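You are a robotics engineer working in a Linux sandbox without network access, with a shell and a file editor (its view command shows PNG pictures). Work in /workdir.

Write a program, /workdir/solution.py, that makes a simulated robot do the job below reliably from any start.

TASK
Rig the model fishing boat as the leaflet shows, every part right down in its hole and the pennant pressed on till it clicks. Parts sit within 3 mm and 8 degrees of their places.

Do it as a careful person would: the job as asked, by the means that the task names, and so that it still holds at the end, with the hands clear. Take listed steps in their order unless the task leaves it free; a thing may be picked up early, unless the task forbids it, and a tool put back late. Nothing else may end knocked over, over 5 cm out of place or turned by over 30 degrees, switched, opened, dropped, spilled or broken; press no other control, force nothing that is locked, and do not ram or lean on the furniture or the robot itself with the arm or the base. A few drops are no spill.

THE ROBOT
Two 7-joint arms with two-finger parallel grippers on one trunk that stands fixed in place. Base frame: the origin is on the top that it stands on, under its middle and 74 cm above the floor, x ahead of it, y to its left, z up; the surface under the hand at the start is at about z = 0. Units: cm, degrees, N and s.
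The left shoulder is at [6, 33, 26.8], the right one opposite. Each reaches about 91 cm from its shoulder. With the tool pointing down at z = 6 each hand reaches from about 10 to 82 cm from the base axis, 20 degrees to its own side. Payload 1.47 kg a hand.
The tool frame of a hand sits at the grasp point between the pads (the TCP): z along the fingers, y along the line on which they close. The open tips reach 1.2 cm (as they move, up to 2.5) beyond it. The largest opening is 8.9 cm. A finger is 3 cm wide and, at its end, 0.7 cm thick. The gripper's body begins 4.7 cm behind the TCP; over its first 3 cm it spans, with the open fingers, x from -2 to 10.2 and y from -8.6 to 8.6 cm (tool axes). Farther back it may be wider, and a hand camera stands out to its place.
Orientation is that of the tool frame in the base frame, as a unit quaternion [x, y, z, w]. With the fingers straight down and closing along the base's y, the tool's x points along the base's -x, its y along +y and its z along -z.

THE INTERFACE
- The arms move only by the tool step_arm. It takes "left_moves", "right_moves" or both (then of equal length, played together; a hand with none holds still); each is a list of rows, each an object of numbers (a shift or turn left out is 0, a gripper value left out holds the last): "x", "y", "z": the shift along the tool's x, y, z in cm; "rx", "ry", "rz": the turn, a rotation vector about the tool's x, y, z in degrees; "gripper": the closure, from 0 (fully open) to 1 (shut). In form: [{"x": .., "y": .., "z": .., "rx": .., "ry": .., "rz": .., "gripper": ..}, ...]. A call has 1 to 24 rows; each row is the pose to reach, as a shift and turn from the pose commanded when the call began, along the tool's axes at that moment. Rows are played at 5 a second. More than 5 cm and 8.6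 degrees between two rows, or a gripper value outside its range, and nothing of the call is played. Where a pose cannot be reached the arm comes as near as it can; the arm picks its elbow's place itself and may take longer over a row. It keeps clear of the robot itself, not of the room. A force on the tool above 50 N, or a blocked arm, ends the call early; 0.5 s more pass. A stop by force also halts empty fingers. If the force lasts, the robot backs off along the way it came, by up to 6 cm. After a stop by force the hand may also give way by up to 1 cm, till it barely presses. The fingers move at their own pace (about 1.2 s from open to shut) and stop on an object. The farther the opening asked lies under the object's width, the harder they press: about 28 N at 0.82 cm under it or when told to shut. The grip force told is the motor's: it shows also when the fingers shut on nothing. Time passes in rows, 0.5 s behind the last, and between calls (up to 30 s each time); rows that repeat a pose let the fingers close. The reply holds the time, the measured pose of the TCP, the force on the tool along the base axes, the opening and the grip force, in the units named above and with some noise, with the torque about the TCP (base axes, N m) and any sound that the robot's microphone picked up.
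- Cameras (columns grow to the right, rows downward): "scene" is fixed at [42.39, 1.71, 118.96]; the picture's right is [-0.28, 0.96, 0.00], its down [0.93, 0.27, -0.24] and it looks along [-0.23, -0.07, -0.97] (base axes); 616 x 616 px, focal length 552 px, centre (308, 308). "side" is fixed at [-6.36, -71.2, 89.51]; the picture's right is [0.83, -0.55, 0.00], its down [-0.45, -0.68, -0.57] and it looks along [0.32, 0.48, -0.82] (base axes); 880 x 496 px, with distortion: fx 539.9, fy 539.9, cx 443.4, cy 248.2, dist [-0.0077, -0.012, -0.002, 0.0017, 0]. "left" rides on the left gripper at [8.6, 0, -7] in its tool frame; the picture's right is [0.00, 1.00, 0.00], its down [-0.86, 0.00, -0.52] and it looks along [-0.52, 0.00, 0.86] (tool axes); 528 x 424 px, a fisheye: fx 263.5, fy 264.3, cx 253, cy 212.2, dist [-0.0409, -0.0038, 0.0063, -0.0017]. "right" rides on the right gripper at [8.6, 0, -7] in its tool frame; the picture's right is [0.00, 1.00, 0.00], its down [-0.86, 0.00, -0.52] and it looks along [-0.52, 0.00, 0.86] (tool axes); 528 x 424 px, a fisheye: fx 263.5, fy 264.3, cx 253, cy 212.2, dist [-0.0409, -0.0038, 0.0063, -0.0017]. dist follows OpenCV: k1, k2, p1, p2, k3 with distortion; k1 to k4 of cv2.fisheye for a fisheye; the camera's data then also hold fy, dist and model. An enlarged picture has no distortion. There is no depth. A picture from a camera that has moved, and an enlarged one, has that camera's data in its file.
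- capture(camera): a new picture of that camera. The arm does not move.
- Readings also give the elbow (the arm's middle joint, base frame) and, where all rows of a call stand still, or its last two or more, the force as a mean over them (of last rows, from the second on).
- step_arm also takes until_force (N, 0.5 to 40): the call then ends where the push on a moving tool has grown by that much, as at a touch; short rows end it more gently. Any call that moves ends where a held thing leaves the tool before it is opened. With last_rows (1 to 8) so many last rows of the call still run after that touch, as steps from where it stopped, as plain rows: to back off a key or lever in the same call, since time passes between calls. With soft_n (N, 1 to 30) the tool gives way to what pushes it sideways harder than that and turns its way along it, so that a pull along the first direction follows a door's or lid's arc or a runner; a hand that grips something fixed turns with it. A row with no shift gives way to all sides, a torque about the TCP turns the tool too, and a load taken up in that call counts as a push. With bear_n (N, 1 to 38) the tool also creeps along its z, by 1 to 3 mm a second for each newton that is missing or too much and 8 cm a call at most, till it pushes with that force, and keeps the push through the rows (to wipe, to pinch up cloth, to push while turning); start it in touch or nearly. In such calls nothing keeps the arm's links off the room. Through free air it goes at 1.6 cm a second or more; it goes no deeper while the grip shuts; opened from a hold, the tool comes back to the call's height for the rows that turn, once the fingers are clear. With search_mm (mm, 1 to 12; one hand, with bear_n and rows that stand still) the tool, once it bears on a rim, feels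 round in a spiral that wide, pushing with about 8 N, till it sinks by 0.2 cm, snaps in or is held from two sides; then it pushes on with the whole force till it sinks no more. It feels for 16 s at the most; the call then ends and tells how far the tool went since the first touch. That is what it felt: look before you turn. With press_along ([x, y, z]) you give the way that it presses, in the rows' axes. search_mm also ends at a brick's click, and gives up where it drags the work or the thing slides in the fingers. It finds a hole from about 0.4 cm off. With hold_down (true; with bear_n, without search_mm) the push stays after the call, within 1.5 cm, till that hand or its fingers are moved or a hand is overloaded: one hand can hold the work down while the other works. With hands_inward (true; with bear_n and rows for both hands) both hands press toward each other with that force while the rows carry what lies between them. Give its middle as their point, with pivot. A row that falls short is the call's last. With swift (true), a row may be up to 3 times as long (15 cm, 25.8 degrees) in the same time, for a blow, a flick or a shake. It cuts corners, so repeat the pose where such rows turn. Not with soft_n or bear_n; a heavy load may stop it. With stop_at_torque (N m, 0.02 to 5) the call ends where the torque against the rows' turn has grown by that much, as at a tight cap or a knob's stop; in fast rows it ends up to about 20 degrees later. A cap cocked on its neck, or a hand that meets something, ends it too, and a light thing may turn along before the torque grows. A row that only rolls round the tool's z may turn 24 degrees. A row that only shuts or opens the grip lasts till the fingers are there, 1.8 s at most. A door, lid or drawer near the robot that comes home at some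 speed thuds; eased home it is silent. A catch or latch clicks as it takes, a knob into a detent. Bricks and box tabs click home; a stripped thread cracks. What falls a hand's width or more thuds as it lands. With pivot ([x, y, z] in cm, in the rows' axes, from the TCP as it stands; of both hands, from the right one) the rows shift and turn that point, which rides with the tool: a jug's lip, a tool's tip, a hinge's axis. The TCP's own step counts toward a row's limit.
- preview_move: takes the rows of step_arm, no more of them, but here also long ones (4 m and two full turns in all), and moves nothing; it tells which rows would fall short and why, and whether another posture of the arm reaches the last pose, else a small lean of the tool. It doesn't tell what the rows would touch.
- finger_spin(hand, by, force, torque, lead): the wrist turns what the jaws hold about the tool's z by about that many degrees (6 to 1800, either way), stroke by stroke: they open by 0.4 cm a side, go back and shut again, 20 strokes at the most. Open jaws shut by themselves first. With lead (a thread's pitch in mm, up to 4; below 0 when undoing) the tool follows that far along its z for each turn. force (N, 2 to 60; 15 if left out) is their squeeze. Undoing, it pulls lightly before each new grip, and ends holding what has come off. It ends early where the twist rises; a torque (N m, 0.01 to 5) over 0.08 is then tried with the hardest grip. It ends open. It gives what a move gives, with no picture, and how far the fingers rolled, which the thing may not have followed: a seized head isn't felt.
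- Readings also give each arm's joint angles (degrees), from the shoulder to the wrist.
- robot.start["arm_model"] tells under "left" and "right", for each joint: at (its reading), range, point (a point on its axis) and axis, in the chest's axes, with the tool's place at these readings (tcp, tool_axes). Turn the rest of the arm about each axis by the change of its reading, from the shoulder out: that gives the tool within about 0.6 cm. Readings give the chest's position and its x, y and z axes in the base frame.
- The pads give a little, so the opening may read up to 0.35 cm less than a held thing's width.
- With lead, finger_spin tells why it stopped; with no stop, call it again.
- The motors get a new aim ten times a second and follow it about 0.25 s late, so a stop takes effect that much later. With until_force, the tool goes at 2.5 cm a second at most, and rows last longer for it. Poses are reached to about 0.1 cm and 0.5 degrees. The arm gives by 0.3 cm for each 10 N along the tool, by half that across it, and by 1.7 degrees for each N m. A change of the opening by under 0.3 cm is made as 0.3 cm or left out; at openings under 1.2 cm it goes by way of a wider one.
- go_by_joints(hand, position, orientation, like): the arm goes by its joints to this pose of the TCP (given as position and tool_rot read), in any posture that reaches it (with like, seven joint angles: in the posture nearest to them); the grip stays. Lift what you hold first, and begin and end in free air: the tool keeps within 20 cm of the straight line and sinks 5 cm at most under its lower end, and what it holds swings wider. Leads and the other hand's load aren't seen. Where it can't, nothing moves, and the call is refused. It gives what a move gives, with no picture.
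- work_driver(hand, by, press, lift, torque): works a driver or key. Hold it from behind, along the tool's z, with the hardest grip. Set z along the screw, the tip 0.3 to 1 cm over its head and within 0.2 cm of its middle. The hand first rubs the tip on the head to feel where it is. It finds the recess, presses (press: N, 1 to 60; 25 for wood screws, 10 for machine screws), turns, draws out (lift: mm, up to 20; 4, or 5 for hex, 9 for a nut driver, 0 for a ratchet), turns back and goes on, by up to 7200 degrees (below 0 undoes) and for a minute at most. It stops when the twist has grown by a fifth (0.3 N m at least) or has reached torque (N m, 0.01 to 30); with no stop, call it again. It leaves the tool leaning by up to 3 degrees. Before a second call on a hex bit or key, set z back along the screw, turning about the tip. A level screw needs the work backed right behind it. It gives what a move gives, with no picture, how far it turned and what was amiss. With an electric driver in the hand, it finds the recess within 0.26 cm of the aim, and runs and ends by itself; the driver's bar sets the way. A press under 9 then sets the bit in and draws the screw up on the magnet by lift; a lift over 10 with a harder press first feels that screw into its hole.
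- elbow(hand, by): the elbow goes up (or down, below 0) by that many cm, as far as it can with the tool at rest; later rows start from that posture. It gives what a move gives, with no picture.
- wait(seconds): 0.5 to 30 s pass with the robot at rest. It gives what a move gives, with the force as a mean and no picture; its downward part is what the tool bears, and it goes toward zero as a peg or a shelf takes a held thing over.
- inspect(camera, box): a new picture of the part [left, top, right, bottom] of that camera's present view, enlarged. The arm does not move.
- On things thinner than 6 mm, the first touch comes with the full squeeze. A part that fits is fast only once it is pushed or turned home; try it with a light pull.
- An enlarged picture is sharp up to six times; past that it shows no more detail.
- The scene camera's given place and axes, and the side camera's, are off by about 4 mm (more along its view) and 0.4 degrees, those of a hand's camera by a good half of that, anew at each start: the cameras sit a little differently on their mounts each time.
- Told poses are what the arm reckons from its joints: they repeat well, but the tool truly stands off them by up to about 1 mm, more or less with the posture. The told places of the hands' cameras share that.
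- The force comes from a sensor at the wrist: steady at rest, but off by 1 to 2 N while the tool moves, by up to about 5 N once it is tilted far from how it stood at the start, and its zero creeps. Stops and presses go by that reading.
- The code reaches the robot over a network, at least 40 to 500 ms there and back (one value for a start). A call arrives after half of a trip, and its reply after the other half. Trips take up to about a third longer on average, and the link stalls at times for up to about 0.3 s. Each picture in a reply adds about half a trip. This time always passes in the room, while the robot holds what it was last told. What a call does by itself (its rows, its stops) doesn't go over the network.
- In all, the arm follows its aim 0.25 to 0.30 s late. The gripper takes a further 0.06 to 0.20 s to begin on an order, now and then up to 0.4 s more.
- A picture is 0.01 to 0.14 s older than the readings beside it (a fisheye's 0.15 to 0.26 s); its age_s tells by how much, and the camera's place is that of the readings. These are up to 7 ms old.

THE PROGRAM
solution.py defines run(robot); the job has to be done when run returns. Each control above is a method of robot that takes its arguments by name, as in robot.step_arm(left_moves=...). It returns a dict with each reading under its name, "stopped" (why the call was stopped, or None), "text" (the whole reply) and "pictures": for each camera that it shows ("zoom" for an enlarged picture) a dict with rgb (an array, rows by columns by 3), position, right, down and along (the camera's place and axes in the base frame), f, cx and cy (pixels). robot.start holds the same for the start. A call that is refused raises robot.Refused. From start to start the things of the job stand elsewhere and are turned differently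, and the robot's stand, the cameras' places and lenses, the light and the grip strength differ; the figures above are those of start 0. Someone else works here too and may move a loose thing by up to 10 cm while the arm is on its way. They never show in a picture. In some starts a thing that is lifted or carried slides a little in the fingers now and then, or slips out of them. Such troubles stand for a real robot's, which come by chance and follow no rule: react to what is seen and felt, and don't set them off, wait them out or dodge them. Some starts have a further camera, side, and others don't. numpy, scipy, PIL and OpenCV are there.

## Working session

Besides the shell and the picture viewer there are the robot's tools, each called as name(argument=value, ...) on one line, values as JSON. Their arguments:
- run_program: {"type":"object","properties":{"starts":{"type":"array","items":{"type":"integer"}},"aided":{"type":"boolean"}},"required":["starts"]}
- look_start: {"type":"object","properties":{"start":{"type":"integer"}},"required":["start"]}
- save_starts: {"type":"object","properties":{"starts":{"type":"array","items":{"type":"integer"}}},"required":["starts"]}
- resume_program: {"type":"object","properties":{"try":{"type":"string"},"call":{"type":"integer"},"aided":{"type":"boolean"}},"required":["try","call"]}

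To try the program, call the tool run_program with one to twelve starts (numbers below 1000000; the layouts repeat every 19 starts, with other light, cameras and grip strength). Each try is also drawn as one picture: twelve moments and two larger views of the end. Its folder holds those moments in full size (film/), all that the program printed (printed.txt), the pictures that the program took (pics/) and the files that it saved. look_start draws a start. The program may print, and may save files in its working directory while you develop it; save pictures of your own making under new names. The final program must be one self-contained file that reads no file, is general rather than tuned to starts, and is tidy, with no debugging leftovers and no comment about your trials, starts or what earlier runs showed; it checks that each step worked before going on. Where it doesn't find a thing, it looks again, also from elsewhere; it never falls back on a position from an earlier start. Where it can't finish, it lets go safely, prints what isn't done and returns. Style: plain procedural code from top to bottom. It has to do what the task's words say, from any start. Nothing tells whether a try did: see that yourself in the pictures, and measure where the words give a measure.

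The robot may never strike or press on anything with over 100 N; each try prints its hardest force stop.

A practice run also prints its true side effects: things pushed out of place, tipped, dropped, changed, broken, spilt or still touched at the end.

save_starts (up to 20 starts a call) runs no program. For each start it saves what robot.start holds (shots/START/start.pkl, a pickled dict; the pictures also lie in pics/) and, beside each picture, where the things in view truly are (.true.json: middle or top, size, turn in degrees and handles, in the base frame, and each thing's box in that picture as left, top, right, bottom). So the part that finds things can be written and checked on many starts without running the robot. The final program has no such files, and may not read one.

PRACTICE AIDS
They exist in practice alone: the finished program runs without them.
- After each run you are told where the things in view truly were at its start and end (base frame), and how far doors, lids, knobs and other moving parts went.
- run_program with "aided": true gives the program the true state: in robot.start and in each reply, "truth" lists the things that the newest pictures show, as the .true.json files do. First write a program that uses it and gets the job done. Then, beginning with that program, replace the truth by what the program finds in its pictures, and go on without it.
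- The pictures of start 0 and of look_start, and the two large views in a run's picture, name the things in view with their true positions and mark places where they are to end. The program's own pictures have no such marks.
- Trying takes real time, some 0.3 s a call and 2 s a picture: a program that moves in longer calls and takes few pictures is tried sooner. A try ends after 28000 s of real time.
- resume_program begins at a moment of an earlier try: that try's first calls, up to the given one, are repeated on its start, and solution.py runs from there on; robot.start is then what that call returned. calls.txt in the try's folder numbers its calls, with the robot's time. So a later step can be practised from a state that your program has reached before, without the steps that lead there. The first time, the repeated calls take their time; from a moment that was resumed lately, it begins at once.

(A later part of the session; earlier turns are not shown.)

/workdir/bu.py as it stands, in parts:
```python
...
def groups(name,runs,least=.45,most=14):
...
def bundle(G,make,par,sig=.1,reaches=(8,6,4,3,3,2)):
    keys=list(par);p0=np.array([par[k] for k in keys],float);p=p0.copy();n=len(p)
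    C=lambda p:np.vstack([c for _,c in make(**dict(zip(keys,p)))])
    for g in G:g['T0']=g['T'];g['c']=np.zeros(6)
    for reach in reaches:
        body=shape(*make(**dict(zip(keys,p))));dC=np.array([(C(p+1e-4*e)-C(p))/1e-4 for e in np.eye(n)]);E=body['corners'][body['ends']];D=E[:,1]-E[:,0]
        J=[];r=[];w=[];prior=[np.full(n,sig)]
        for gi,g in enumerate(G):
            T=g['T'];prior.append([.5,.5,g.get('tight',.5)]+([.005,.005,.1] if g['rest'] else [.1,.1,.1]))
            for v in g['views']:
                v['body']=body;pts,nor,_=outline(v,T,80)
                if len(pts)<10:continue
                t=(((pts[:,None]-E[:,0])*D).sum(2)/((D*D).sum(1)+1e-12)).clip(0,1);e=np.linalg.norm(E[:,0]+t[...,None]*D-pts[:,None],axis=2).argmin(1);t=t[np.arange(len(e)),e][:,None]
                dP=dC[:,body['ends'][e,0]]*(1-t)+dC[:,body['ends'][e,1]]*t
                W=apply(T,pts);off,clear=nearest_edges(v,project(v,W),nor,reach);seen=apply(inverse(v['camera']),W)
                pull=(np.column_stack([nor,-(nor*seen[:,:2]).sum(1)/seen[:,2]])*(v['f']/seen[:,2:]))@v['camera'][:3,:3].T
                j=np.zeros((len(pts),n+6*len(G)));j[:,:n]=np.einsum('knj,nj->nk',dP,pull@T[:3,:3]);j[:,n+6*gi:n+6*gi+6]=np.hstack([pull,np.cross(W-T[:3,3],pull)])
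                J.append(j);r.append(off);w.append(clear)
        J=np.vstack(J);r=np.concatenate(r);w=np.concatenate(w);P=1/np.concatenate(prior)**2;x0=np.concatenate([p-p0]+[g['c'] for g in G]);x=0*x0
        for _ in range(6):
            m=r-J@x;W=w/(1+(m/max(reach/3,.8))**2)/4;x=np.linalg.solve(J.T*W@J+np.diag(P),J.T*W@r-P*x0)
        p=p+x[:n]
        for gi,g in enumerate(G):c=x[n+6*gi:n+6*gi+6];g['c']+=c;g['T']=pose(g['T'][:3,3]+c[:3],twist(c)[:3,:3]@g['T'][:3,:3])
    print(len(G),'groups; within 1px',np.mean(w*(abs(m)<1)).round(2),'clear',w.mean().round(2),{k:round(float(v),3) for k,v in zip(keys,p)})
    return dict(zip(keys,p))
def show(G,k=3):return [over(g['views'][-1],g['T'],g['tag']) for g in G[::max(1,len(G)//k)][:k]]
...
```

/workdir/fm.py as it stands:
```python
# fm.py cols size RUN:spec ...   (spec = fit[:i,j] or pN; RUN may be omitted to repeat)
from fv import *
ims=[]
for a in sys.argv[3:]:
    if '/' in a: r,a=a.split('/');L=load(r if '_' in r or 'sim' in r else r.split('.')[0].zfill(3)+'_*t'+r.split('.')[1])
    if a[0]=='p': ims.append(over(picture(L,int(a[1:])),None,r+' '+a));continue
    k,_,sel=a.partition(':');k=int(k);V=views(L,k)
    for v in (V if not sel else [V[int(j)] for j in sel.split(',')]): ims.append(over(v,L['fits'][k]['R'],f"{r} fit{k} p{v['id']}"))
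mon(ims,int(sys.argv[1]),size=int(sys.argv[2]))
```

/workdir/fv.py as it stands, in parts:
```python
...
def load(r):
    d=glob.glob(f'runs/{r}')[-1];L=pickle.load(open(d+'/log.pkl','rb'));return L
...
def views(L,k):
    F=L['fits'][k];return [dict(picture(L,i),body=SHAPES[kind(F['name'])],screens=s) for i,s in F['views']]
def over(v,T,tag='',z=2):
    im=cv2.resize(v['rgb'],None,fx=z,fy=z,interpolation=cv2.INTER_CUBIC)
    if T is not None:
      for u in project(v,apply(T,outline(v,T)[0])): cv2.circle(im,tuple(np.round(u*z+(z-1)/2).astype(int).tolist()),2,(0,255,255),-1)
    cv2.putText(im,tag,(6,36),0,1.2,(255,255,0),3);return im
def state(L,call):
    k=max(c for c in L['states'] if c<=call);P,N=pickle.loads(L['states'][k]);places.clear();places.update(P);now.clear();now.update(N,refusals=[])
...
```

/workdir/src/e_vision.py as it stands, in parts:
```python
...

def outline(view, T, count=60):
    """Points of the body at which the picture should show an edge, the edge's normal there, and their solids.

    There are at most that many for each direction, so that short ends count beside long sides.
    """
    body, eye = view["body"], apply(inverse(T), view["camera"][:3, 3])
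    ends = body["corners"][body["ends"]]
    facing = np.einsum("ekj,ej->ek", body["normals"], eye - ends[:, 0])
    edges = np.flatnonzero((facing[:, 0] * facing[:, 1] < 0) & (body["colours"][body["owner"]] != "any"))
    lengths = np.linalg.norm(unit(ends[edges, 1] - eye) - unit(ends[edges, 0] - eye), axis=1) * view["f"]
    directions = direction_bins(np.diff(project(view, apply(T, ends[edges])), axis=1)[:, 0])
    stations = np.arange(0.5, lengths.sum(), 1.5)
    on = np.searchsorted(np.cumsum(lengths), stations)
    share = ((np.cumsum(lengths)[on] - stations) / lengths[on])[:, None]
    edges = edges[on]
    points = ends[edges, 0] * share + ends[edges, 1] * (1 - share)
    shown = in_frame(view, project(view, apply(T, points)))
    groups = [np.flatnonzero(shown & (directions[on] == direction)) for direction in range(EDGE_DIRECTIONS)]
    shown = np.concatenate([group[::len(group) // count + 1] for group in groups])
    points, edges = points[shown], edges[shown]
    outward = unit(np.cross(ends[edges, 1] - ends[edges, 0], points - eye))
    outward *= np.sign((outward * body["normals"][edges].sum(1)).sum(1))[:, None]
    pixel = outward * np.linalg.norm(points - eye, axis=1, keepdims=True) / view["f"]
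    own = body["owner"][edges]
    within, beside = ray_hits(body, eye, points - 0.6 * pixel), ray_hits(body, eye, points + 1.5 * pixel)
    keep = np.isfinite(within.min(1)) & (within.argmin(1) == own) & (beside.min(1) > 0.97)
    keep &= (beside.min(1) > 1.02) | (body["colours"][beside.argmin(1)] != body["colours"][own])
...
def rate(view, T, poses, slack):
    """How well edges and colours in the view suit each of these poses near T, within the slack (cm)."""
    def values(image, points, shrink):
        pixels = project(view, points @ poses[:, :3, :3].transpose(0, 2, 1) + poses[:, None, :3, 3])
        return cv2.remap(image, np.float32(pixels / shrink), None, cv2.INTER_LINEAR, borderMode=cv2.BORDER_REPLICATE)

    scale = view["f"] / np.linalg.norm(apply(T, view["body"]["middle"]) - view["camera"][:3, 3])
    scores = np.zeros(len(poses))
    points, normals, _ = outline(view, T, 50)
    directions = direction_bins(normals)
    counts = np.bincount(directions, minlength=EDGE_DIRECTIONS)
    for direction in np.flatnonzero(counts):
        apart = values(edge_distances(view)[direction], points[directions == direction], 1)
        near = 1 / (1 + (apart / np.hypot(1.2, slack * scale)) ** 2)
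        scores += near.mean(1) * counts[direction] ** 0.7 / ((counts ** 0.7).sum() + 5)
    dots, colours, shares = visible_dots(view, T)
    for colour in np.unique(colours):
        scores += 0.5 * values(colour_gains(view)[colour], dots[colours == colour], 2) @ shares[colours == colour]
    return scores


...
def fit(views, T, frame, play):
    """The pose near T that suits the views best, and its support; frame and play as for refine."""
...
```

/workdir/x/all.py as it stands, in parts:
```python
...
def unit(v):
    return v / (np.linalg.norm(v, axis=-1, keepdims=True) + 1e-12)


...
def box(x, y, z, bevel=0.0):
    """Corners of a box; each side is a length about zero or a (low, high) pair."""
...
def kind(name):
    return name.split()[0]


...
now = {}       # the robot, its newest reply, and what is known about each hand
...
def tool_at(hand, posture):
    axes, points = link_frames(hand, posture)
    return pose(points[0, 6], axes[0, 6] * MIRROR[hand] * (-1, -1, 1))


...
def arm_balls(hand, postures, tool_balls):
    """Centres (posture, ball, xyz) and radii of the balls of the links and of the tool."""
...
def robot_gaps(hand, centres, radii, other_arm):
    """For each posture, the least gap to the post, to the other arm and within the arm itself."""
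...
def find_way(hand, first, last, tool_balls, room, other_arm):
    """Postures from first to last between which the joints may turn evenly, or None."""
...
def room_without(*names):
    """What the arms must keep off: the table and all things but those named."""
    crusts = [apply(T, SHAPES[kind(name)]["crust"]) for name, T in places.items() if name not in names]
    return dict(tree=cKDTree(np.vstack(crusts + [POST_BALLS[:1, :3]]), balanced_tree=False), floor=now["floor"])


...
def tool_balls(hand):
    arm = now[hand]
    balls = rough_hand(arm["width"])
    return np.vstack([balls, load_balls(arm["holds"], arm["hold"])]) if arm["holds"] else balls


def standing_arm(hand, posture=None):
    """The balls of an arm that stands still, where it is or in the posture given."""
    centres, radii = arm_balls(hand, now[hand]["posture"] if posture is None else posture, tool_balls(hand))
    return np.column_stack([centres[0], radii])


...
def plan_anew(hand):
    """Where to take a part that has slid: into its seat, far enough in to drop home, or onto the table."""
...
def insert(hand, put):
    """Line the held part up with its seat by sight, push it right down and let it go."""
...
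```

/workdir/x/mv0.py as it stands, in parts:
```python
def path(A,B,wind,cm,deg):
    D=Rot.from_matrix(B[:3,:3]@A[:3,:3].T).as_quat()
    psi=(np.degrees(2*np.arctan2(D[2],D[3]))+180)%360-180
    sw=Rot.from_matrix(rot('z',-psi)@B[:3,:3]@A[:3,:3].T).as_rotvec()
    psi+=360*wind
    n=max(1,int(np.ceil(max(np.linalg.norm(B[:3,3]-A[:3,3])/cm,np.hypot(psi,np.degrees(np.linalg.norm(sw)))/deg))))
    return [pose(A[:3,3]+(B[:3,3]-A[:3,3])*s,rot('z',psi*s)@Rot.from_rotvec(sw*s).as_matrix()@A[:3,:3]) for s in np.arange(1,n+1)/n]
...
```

View /workdir/v/a.png

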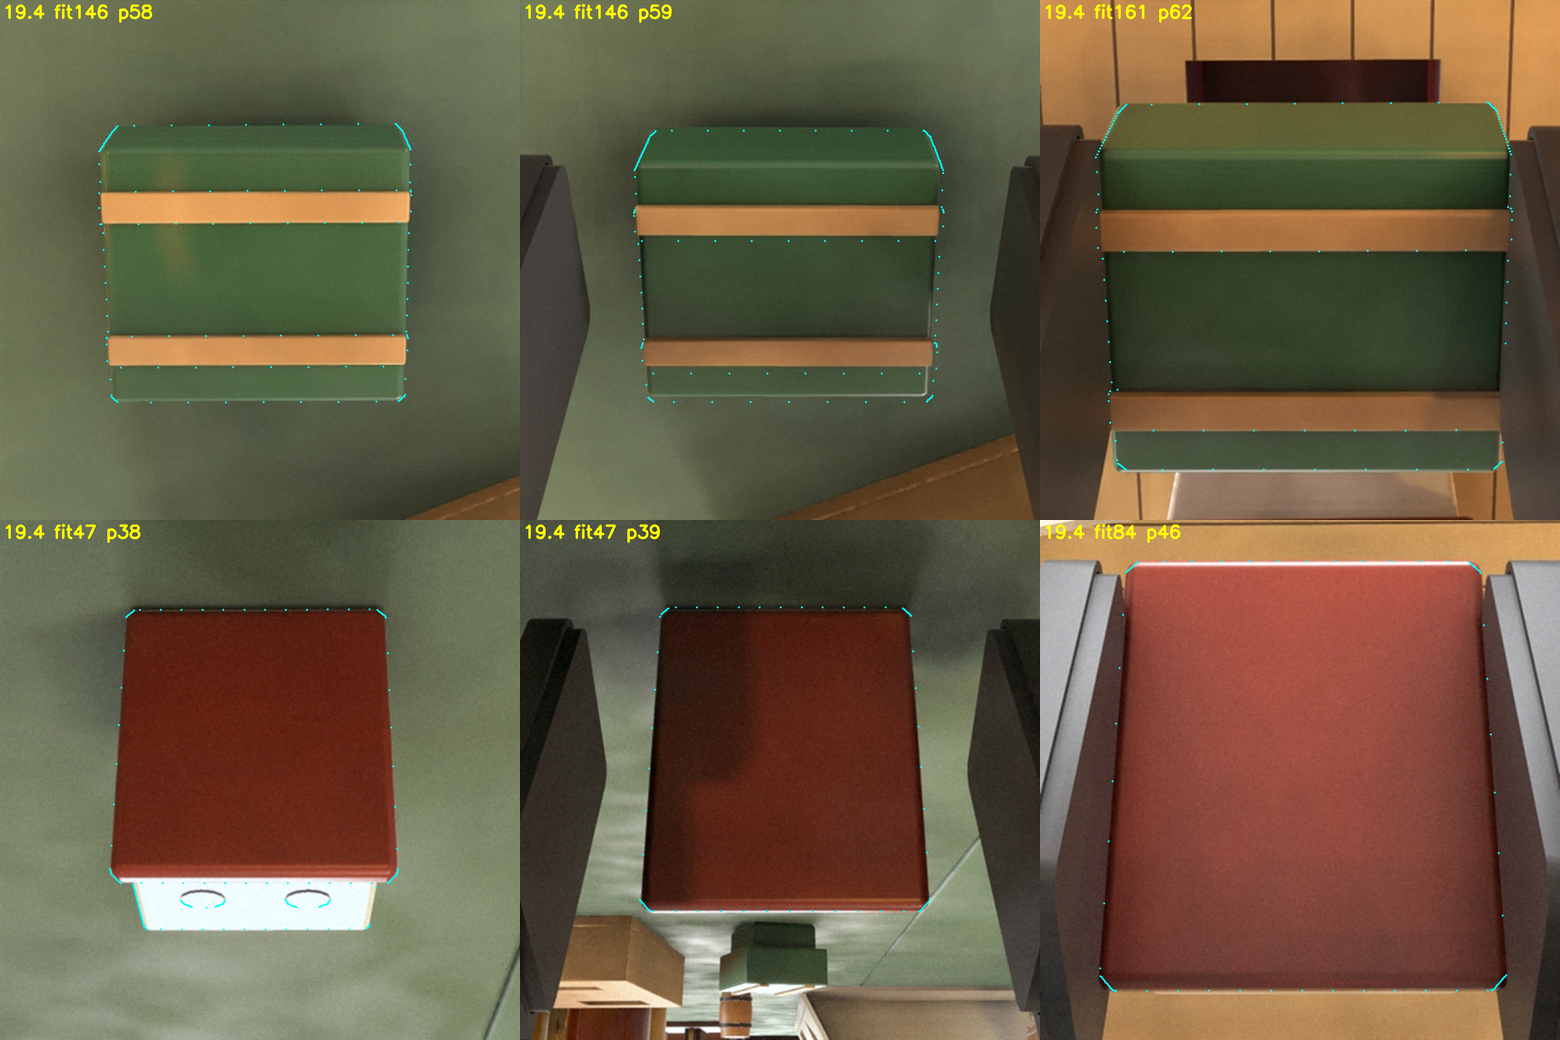

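```bash
cd /workdir && python3 - <<'E'
s=open('src/e_vision.py').read()
s=s.replace('''def outline(view, T, count=60):
    """Points of the body at which the picture should show an edge, the edge's normal there, and their solids.

    There are at most that many for each direction, so that short ends count beside long sides.
    """''','''def outline(view, T, spacing=0.1):
    """Points of the body at which the picture should show an edge, the edge's normal there, and their solids.

    Each direction gets the points of 12 cm of edges at most, so that short ends count beside long sides.
    """''')
s=s.replace('''    lengths = np.linalg.norm(unit(ends[edges, 1] - eye) - unit(ends[edges, 0] - eye), axis=1) * view["f"]
''','''    lengths = np.linalg.norm(np.cross(ends[edges, 1] - ends[edges, 0], unit(ends[edges].mean(1) - eye)), axis=1)
''')
s=s.replace("np.arange(0.5, lengths.sum(), 1.5)","np.arange(spacing / 2, lengths.sum(), spacing)")
s=s.replace("group[::len(group) // count + 1]","group[::int(len(group) * spacing / 12) + 1]")
s=s.replace("outline(view, T, 50)","outline(view, T, 0.17)")
open('src/e_vision.py','w').write(s)
s=open('bu.py').read().replace("outline(v,T,80)","outline(v,T)");open('bu.py','w').write(s)
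E
cat > rs.py <<'E'
# rs.py RUNGLOB... : rerun the logged fits (first of each picture set), supports by part
from fv import *
import collections
cv2.setNumThreads(1)
R=collections.defaultdict(list)
for r in sys.argv[1:]:
  for d in sorted(glob.glob(f'runs/{r}')):
    if not os.path.exists(d+'/log.pkl'):continue
    L=pickle.load(open(d+'/log.pkl','rb'));seen=set()
    for k,F in enumerate(L['fits']):
        key=(F['name'],tuple(i for i,_ in F['views']))
        if key in seen or F['s']<.44 or tuple(F['play'][:3])in((.2,.2,.2),(.15,.15,.03)):continue
        seen.add(key);T,s=fit(views(L,k),F['T'],F['frame'],F['play']);R[kind(F['name'])].append((s,f"{int(d[5:8])}.{d[14:]}/{k}"))
for n,v in R.items():
    v.sort();print(n,len(v),'median %.2f'%np.median([a for a,_ in v]),' '.join(f'{b}:{a:.2f}' for a,b in v[:6]))
E
python3 rs.py '019*' > /tmp/a.txt & python3 rs.py '013*' > /tmp/b.txt; wait; cat /tmp/a.txt; echo; cat /tmp/b.txt
```

```text
rudder 26 median 0.89 19.7/19:0.00 19.1/2:0.39 19.7/23:0.64 19.4/34:0.78 19.1/1:0.83 19.4/33:0.85
hull 33 median 0.91 19.4/62:0.74 19.4/93:0.74 19.4/77:0.74 19.4/101:0.74 19.4/117:0.74 19.4/125:0.74
tiller 14 median 0.74 19.7/25:0.54 19.4/26:0.61 19.7/24:0.61 19.4/17:0.63 19.7/28:0.70 19.4/18:0.72
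deckhouse 18 median 0.89 19.4/47:0.66 19.4/63:0.76 19.4/55:0.81 19.4/46:0.83 19.4/40:0.87 19.4/48:0.87
hatch 8 median 0.78 19.4/146:0.57 19.4/155:0.71 19.4/179:0.74 19.4/163:0.78 19.4/171:0.78 19.4/147:0.81
cask 5 median 0.82 19.4/195:0.70 19.4/192:0.78 19.4/204:0.82 19.4/191:0.87 19.4/190:0.96
windlass 2 median 0.80 19.4/207:0.79 19.4/206:0.81

rudder 28 median 0.90 13.15/11:0.73 13.4/12:0.76 13.9/3:0.81 13.7/0:0.84 13.15/8:0.84 13.9/6:0.84
hull 30 median 0.94 13.15/43:0.38 13.15/20:0.75 13.15/46:0.83 13.9/5:0.87 13.15/5:0.88 13.4/37:0.88
tiller 21 median 0.84 13.4/11:0.69 13.4/10:0.71 13.9/15:0.75 13.9/12:0.78 13.4/9:0.79 13.4/18:0.79
deckhouse 23 median 0.90 13.15/24:0.69 13.7/21:0.80 13.7/24:0.81 13.4/20:0.82 13.4/21:0.86 13.15/22:0.86
hatch 21 median 0.84 13.15/33:0.64 13.4/38:0.69 13.7/34:0.73 13.15/28:0.78 13.15/30:0.80 13.9/30:0.80
cask 21 median 0.69 13.15/47:0.57 13.15/41:0.59 13.15/40:0.60 13.15/42:0.60 13.7/44:0.61 13.15/39:0.62
windlass 51 median 0.83 13.7/47:0.73 13.4/60:0.76 13.7/56:0.78 13.4/54:0.78 13.4/61:0.79 13.7/64:0.79
```

```bash
cd /workdir && grep 'OFF\|SEAT' runs/019_start4/printed.txt | sed -n '7,30p' | cut -c1-90; sed -n '/insert tiller\|> insert left/,$p' runs/019_start7/printed.txt | sed -n '/fit15/,/SEAT/p' | cut -c1-130; python3 fm.py 3 520 19.7/22:0,1 21 19.1/2 19.4/85:0,1
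```

```text
  OFF 4 [ 0.03 -0.02] [-0.    0.02  0.88] [-0.1 -0.2  0.4]
  OFF 4 [0.03 0.  ] [-0.01  0.03  0.88] [0.  0.1 0.2]
  OFF 4 [0.03 0.19] [-0.01  0.18  0.9 ] [0.  0.2 0.4]
  OFF 4 [ 0.04 -0.12] [-0.02 -0.11  0.88] [0.  0.3 0.1]
  OFF 4 [-0.15  0.03] [-0.13  0.    0.9 ] [0.  0.2 0.1]
  OFF 4 [ 0.19 -0.02] [ 0.24 -0.04  1.  ] [0.1 0.  0.2]
  OFF 4 [-0.04  0.24] [-0.02  0.22  0.88] [0.3 0.1 0.2]
  OFF 4 [-0.04 -0.3 ] [-0.05 -0.27 -0.08] [-0.4  0.   0.2]
  SEAT deckhouse True [-0.   -0.    0.03] [-0.1 -0.2  0.7]
  OFF 4 [0.02 0.01] [0.04 0.03 0.79] [-0.  -0.1  0.2]
  OFF 4 [0.04 0.02] [0.08 0.06 0.78] [-0.1 -0.1 -0.1]
  OFF 4 [-0.18  0.03] [-0.19  0.07  0.95] [-0.   0.2  0.2]
  OFF 4 [ 0.12 -0.02] [0.12 0.03 0.57] [0.4 0.2 0.2]
  OFF 12 [0.12 0.03] [ 0.11  0.03 -0.08] [0.5 0.1 0.3]
  SEAT hatch True [ 0.   -0.02 -0.02] [ 0.1  0.2 -0.2]
  OFF 4 [ 0.03 -0.08] [ 0.02 -0.01  0.14] [0.3 0.3 0.5]
  SEAT cask True [-0.16  0.05 -0.08] [ 0.3 -0.3 -0.1]
  fit15 tiller p[21] sup 0.72 d [-0.14  0.   -0.09] r [-0.  -0.8  0.2]
  fit16 tiller p[21] sup 0.80 d [-0.04 -0.    0.08] r [-0.  -4.8 -0.1]
Trouble: the tiller has slid in the fingers.
> insert left [158s]
  #60 t146 go_b l [38.62, 20.84, 19.49] F[-0.2, 0.1, -0.2] w1.8   
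  fit17 tiller p[22] sup 0.82 d [-0.01 -0.    0.01] r [-0.1 -0.2  0. ]
  fit18 tiller p[22] sup 0.81 d [-0.01 -0.    0.02] r [-0.  -0.9  0. ]
  fit19 rudder p[23] sup 0.80 d [ 0.06 -0.09 -0.  ] r [ 0.1  0.1 -0.3]
  #63 t149 step l [38.86, 20.78, 19.52] F[-0.1, 0.0, -0.3] w1.8 {'until_force': 6}  
  #64 t152 step l [38.73, 20.79, 14.85] F[-0.3, 0.0, 0.0] w1.8 {'until_force': 6}  
  fit20 tiller p[24] sup 0.81 d [-0.01  0.    0.01] r [-0.  -0.1  0.1]
  fit21 tiller p[24] sup 0.81 d [-0.01  0.    0.01] r [-0.  -0.5  0. ]
  fit22 rudder p[23, 24] sup 0.81 d [ 0.05 -0.08  0.01] r [0.3 0.1 0.1]
  #66 t155 step l [38.71, 20.66, 13.62] F[-0.3, 0.0, -0.1] w1.8 {'until_force': 6}  
  #67 t158 step l [38.74, 20.69, 13.05] F[-0.4, 0.0, 1.0] w1.8 {'until_force': 4} stopped in row 10 (left hand): FORCE 
  OFF 4 [0.02 0.01] [-0.04  0.    1.11] [0.3 0.  0. ]
  #68 t161 step l [38.83, 20.64, 13.03] F[-0.6, 0.3, 2.5] w1.8 {'until_force': 12} stopped in row 8 (left hand): FORCE 
  OFF 12 [-0.04  0.  ] [-0.09  0.09  1.09] [0.3 0.  0. ]
  #69 t162 step l [38.69, 20.64, 12.97] F[-0.1, 0.0, -0.2] w2.72   
  #71 t166 step l [39.29, 20.93, 17.44] F[-0.4, 0.0, -0.4] w2.72 {'until_force': 20}  
  fit23 rudder p[25, 26] sup 0.66 d [ 0.06 -0.1   0.01] r [0.1 0.1 0. ]
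  fit24 tiller p[25, 26] sup 0.58 d [-0.15 -0.11 -0.27] r [ 1.6 -2.1 -1. ]
  SEAT tiller False [ 0.19  0.   -0.28] [-0.2  2.6 -1. ]
```

View /workdir/v/a.png

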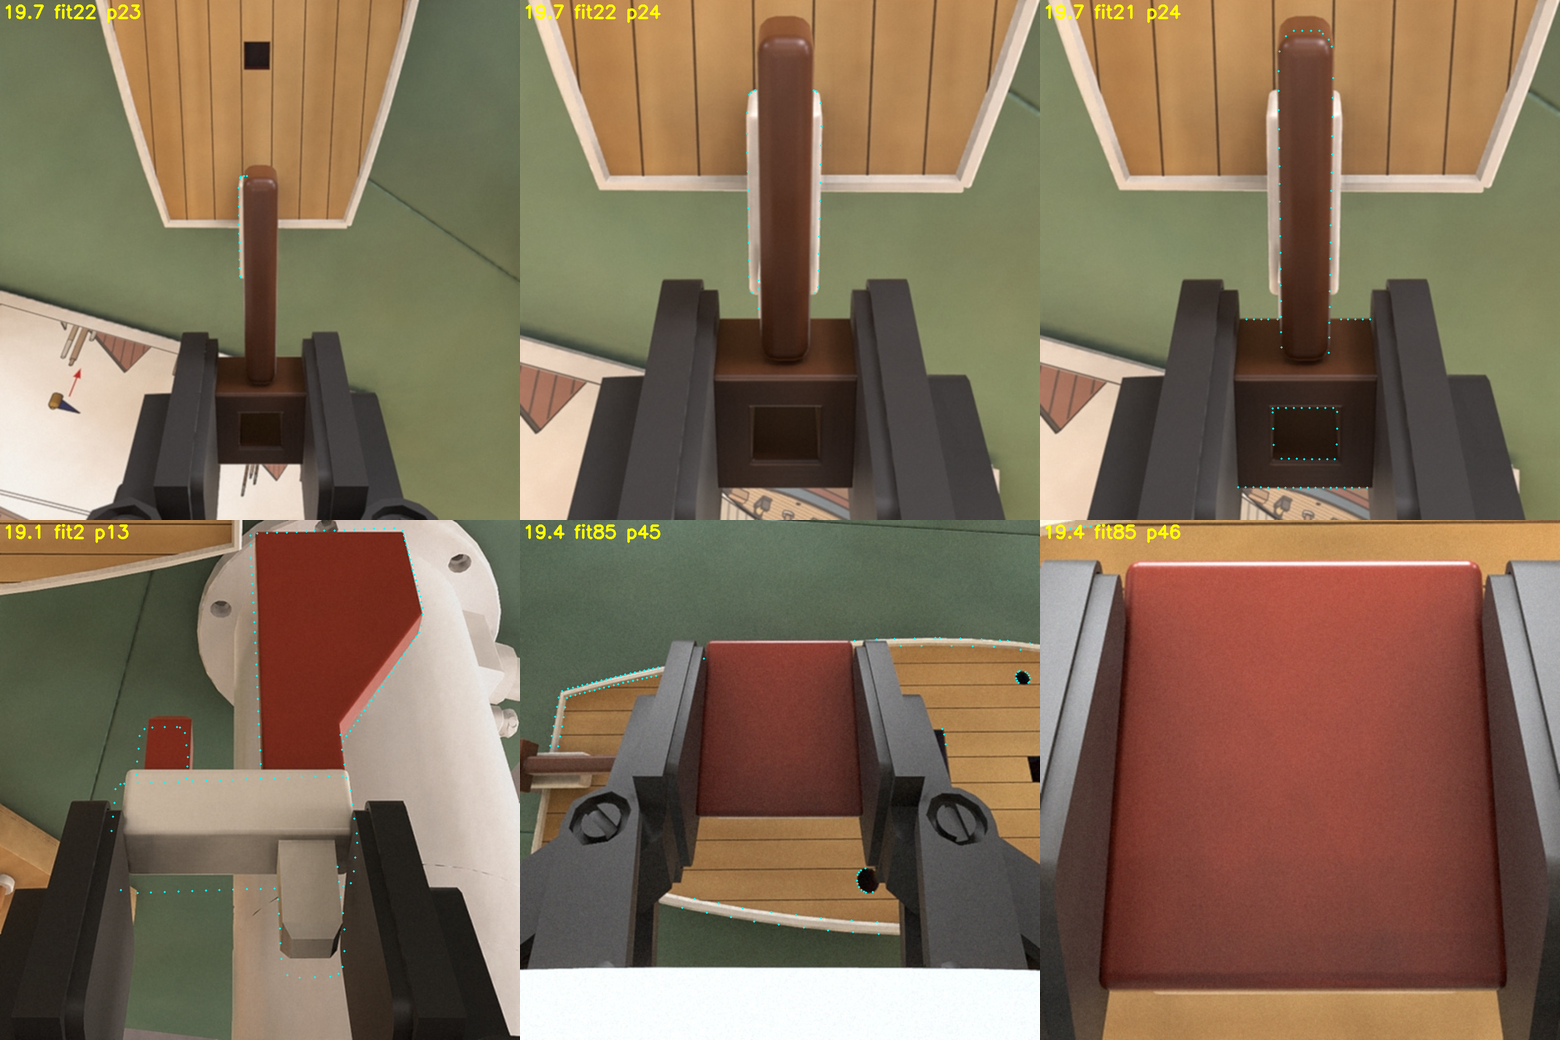

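```bash
cd /workdir && grep -n -B8 -m1 REFUSED runs/019_start4/printed.txt | cut -c1-150; grep -c REFUSED runs/01[2-9]*/printed.txt | grep -v ':0'; sed -n '266,272p' runs/019_start4/calls.txt | cut -c1-330; python3 - <<'E'
from fv import *
L=load('019_start4');print(sorted(L['states'])[-24:]);state(L,10000)
h='right';print(now[h]['posture'],now['left']['posture']);p=plan_anew(h);print(p['up'],tool_at(h,p['up'])[:3,3])
w=find_way(h,now[h]['posture'],p['up'],tool_balls(h),room_without(),standing_arm('left'));print(w)
for a,b in zip(w,w[1:]):
  Q=np.linspace(a,b,9);print(np.array([tool_at(h,q)[:3,3] for q in Q]).T);print(robot_gaps(h,*arm_balls(h,Q,tool_balls(h)),standing_arm('left')))
E
```

```text
472-  #259 t540 go_b r [18.4, -38.87, 8.37] F[-0.6, -0.1, -0.1] w5.44   
473-  fit206 windlass p[79] sup 0.78 d [-0.02  0.02 -0.06] r [ 0.5 -0.6  0. ]
474-  #261 t544 step r [18.4, -38.9, 3.89] F[-0.7, -0.1, -0.3] w5.44 {'until_force': 6}  
475-  fit207 windlass p[79, 80] sup 0.73 d [-0.01  0.02 -0.01] r [ 1.   0.4 -0.1]
476-  #263 t546 step r [18.39, -38.91, 3.95] F[-0.7, -0.1, 2.7] w3.38   
477-  #264 t551 step r [18.3, -38.93, 12.92] F[-0.5, 0.1, 0.1] w3.35 {'until_force': 20}  
478-> insert right [656s]
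479-  #265 t552 go_b r [34.81, -35.7, 20.72] F[-0.1, 0.4, 0.3] w3.35   
480:  REFUSED go_by_joints it found no way there; nothing moved
runs/013_start4/printed.txt:1
runs/019_start4/printed.txt:84
[231, 239, 252, 255, 264, 269, 273, 277, 281, 285, 289, 293, 297, 301, 305, 309, 313, 317, 321, 325, 329, 333, 337, 341]
[  55.4  -37.5  -28.9  153.   129.2  -50.2 -104.3] [-143.6   -5.6   75.9   84.3   -2.6   89.8    1.9]
[ 34.8    7.45  25.02 118.95  -3.24  53.57 -32.57] [31.03  9.05 16.98]
[[  55.4   -37.5   -28.9   153.    129.2   -50.2  -104.3 ]
 [  34.8     7.45   25.02  118.95   -3.24   53.57  -32.57]]
[[ 34.83  44.41  50.31  51.87  49.45  44.35  38.42  33.54  31.03]
 [-35.7  -31.12 -22.47 -11.44  -0.67   7.41  11.46  11.57   9.05]
 [ 20.74  26.82  32.61  35.77  35.3   31.63  26.25  20.9   16.98]]
[10.86 12.5  13.9  15.04 15.89 16.45 16.71 16.66 16.3 ]
```

```bash
cd /workdir && cat > x/b4.py <<'E'
import sys;sys.path.insert(0,'.')
from bu import *
R=['013*','019*'];ims=[]
G=groups('tiller',R,.6,40)
G=[g for g in G if g['T'][2,2]>.9 and not(g['tag'].startswith('019t7') and g['k']>15)]
for g in G:
    F=g['L']['fits'][g['k']]
    if g['rest']:g['tight']=.03
def til(W,H,b,h,L,w,z0,z1,bb):
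    return (("dark",box(W,W,(0,H),b)),("black",box(h,h,(H-.02,H+.004))),("dark",box((.5,L),w,(z0,z1),bb)))
bundle(G,til,dict(W=1.8,H=1.3,b=.05,h=.82,L=4.97,w=.6,z0=0,z1=1.17,bb=.13))
print([(g['tag'],round(g['T'][2,3],2)) for g in G if g['rest']])
mon(show(G,6),3,size=520)
E
python3 x/b4.py
```

```text
21 groups; within 1px 0.69 clear 0.84 {'W': 1.765, 'H': 1.298, 'b': 0.032, 'h': 0.799, 'L': 4.973, 'w': 0.576, 'z0': 0.04, 'z1': 1.225, 'bb': 0.118}
[('019t4 16', np.float64(2.38)), ('019t7 14', np.float64(2.45))]
```

View /workdir/v/a.png

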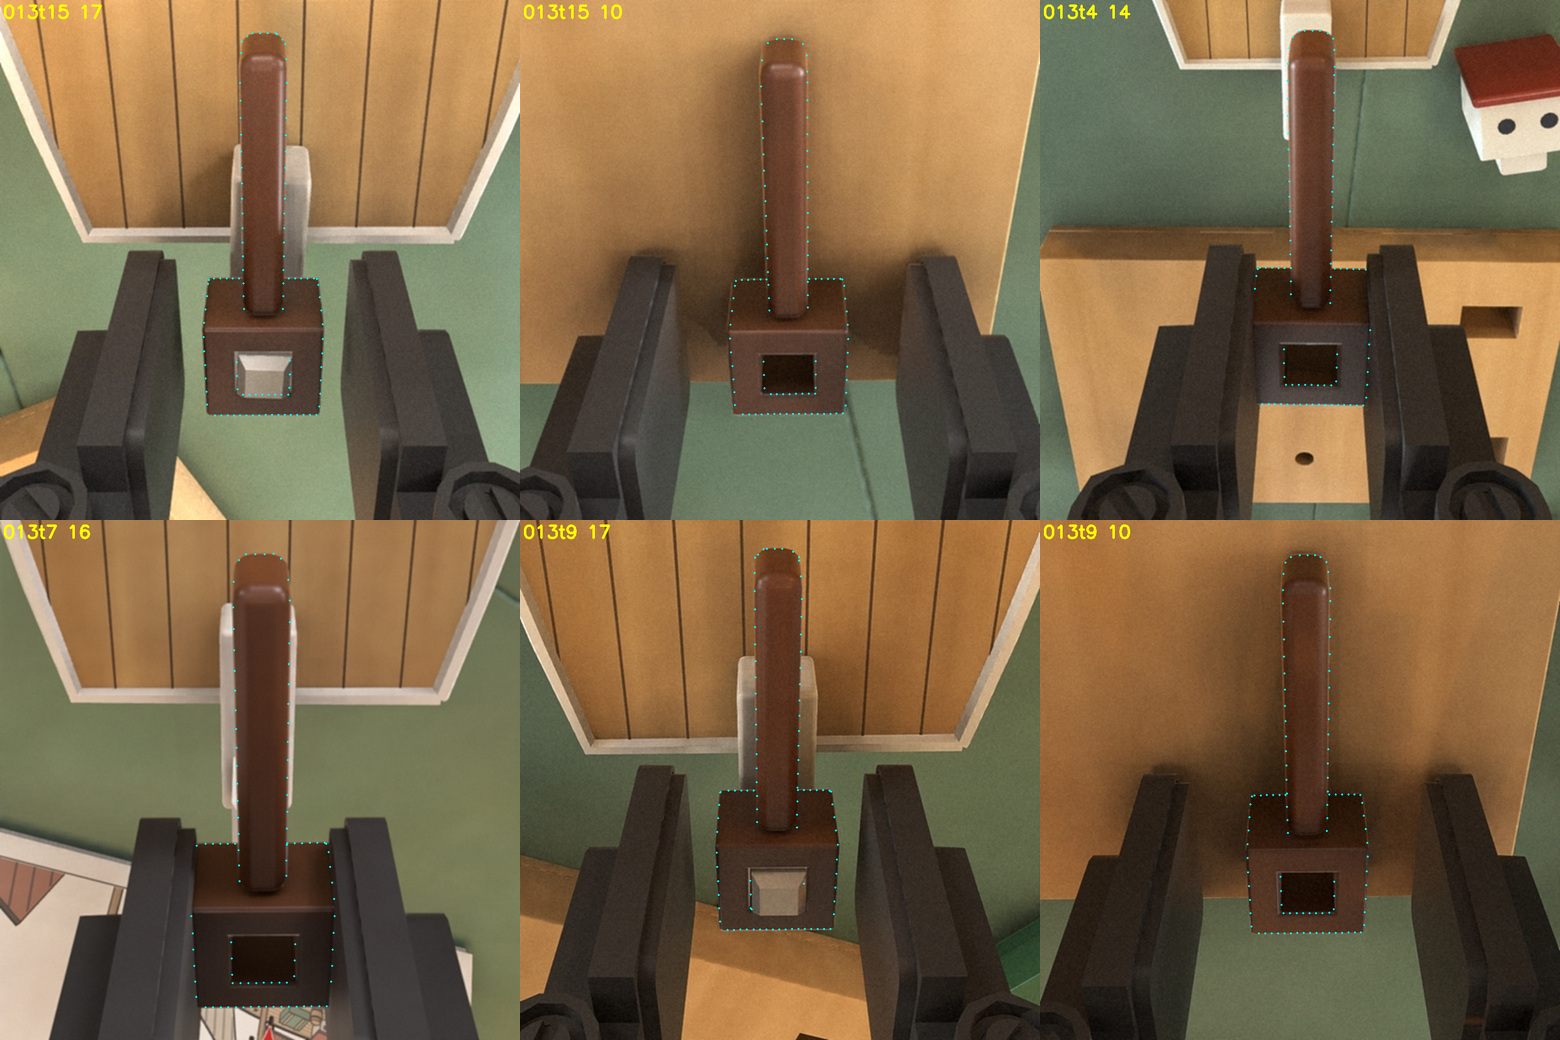

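```bash
cd /workdir && for s in 4 7 9; do sed -n '/install windlass/,$p' runs/013_start$s/printed.txt | grep -A9 -m1 'PLAN' | grep 'PLAN\|step' | cut -c1-150; done; grep 'PLAN windlass' runs/019_start4/printed.txt; python3 fm.py 3 520 19.4/207:0,1 205
```

```text
  PLAN windlass right 2.1 lean 0 0 w 3.1 tcp [-0.    0.    3.16] x [-1.  0. -0.] to [30.79  9.29  7.75]
  #168 t389 step r [24.89, -33.43, 24.58] F[-0.2, -0.1, -0.2] M[-0.02, -0.01, -0.01] w4.93   
  PLAN windlass left 0.7 lean 15 15 w 3.1 tcp [0.38 0.   3.11] x [-0.97  0.    0.26] to [17.28  6.89  7.88]
  #140 t342 step l [26.41, -8.83, 25.69] F[-0.3, 0.0, -0.4] M[0.02, -0.06, 0.0] w4.92   
  #143 t350 step l [25.34, -12.58, 3.99] F[-0.3, 0.0, -0.2] M[0.01, -0.06, 0.01] w4.92 {'until_force': 6}  
  #145 t353 step l [25.37, -12.56, 4.01] F[-0.4, 0.3, 0.1] M[0.0, -0.06, 0.0] w3.6   
  #146 t355 step l [25.36, -12.56, 4.01] F[-0.4, 0.0, -0.1] M[0.02, -0.08, 0.01] w4.88   
  PLAN windlass right 2.0 lean 1 0 w 3.6 tcp [-0.    0.    2.92] x [-1.  0. -0.] to [30.95  9.1   7.99]
```

View /workdir/v/a.png

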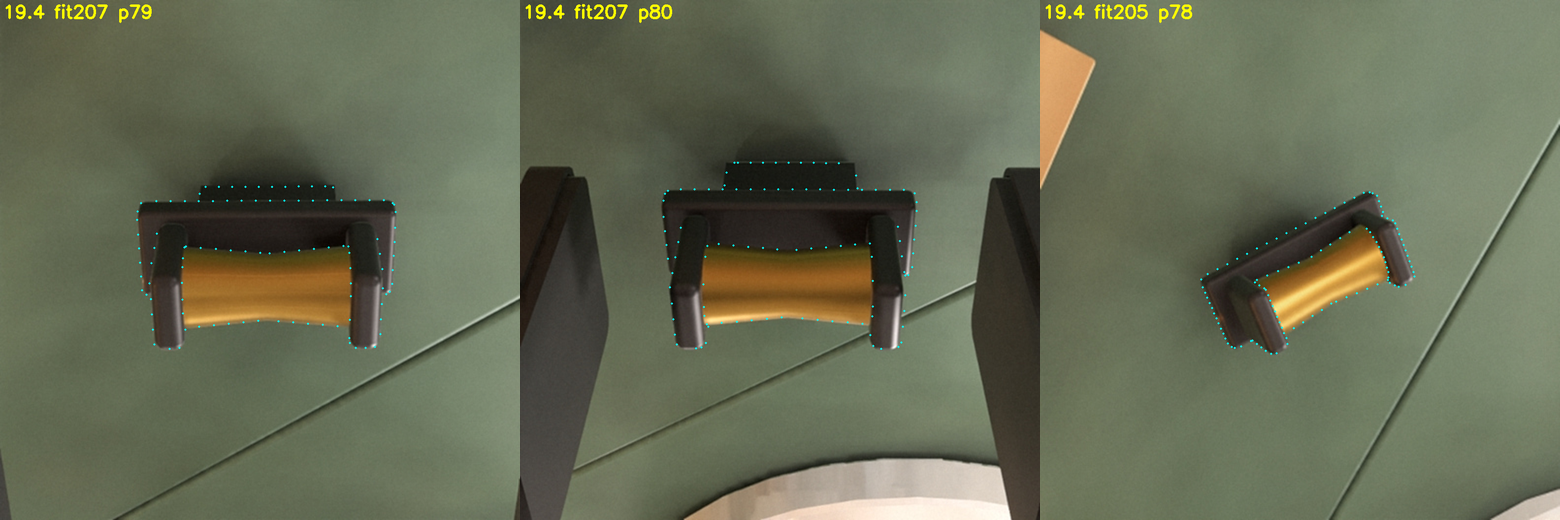

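```bash
cd /workdir && for s in 4 7; do sed -n '/install windlass/,$p' runs/013_start$s/printed.txt | grep 'PLAN\|step.* w[0-3]\.' | sed 's/M\[[^]]*\]//' | cut -c1-100 | head -10; done
```

```text
  PLAN windlass right 2.1 lean 0 0 w 3.1 tcp [-0.    0.    3.16] x [-1.  0. -0.] to [30.79  9.29  7.
  PLAN windlass right 2.1 lean 0 0 w 3.1 tcp [-0.    0.    3.16] x [-1.  0. -0.] to [30.79  9.29  7.
  PLAN windlass right 2.1 lean 0 0 w 3.1 tcp [-0.    0.    3.16] x [-1.  0. -0.] to [30.79  9.29  7.
  PLAN windlass right 2.1 lean 0 0 w 3.1 tcp [-0.    0.    3.16] x [-1.  0. -0.] to [30.79  9.29  7.
  PLAN windlass right 2.1 lean 0 0 w 3.1 tcp [-0.    0.    3.16] x [-1.  0. -0.] to [30.79  9.29  7.
  PLAN windlass right 2.1 lean 0 0 w 3.1 tcp [-0.    0.    3.16] x [-1.  0. -0.] to [30.79  9.29  7.
  PLAN windlass right 2.1 lean 0 0 w 3.1 tcp [-0.    0.    3.16] x [-1.  0. -0.] to [30.79  9.29  7.
  PLAN windlass right 2.1 lean 0 0 w 3.1 tcp [-0.    0.    3.16] x [-1.  0. -0.] to [30.79  9.29  7.
  PLAN windlass right 2.1 lean 0 0 w 3.1 tcp [-0.    0.    3.16] x [-1.  0. -0.] to [30.79  9.29  7.
  PLAN windlass right 2.1 lean 0 0 w 3.1 tcp [-0.    0.    3.16] x [-1.  0. -0.] to [30.79  9.29  7.
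  PLAN windlass left 0.7 lean 15 15 w 3.1 tcp [0.38 0.   3.11] x [-0.97  0.    0.26] to [17.28  6.89
  #145 t353 step l [25.37, -12.56, 4.01] F[-0.4, 0.3, 0.1]  w3.6   
  PLAN windlass left 0.7 lean 15 15 w 3.1 tcp [0.38 0.   3.11] x [-0.97  0.    0.26] to [17.28  6.89
  PLAN windlass left 0.7 lean 15 15 w 3.1 tcp [0.38 0.   3.11] x [-0.97  0.    0.26] to [17.28  6.89
  PLAN windlass left 0.7 lean 15 15 w 3.1 tcp [0.38 0.   3.11] x [-0.97  0.    0.26] to [17.28  6.89
  PLAN windlass left 0.7 lean 15 15 w 3.1 tcp [0.38 0.   3.11] x [-0.97  0.    0.26] to [17.28  6.89
  #180 t428 step l [25.46, -12.47, 4.04] F[-0.2, 0.2, 0.0]  w3.6   
  PLAN windlass left 0.7 lean 15 15 w 3.1 tcp [0.38 0.   3.11] x [-0.97  0.    0.26] to [17.28  6.89
  PLAN windlass left 0.7 lean 15 15 w 3.1 tcp [0.38 0.   3.11] x [-0.97  0.    0.26] to [17.28  6.89
  PLAN windlass left 0.7 lean 15 15 w 3.1 tcp [0.38 0.   3.11] x [-0.97  0.    0.26] to [17.28  6.89
```

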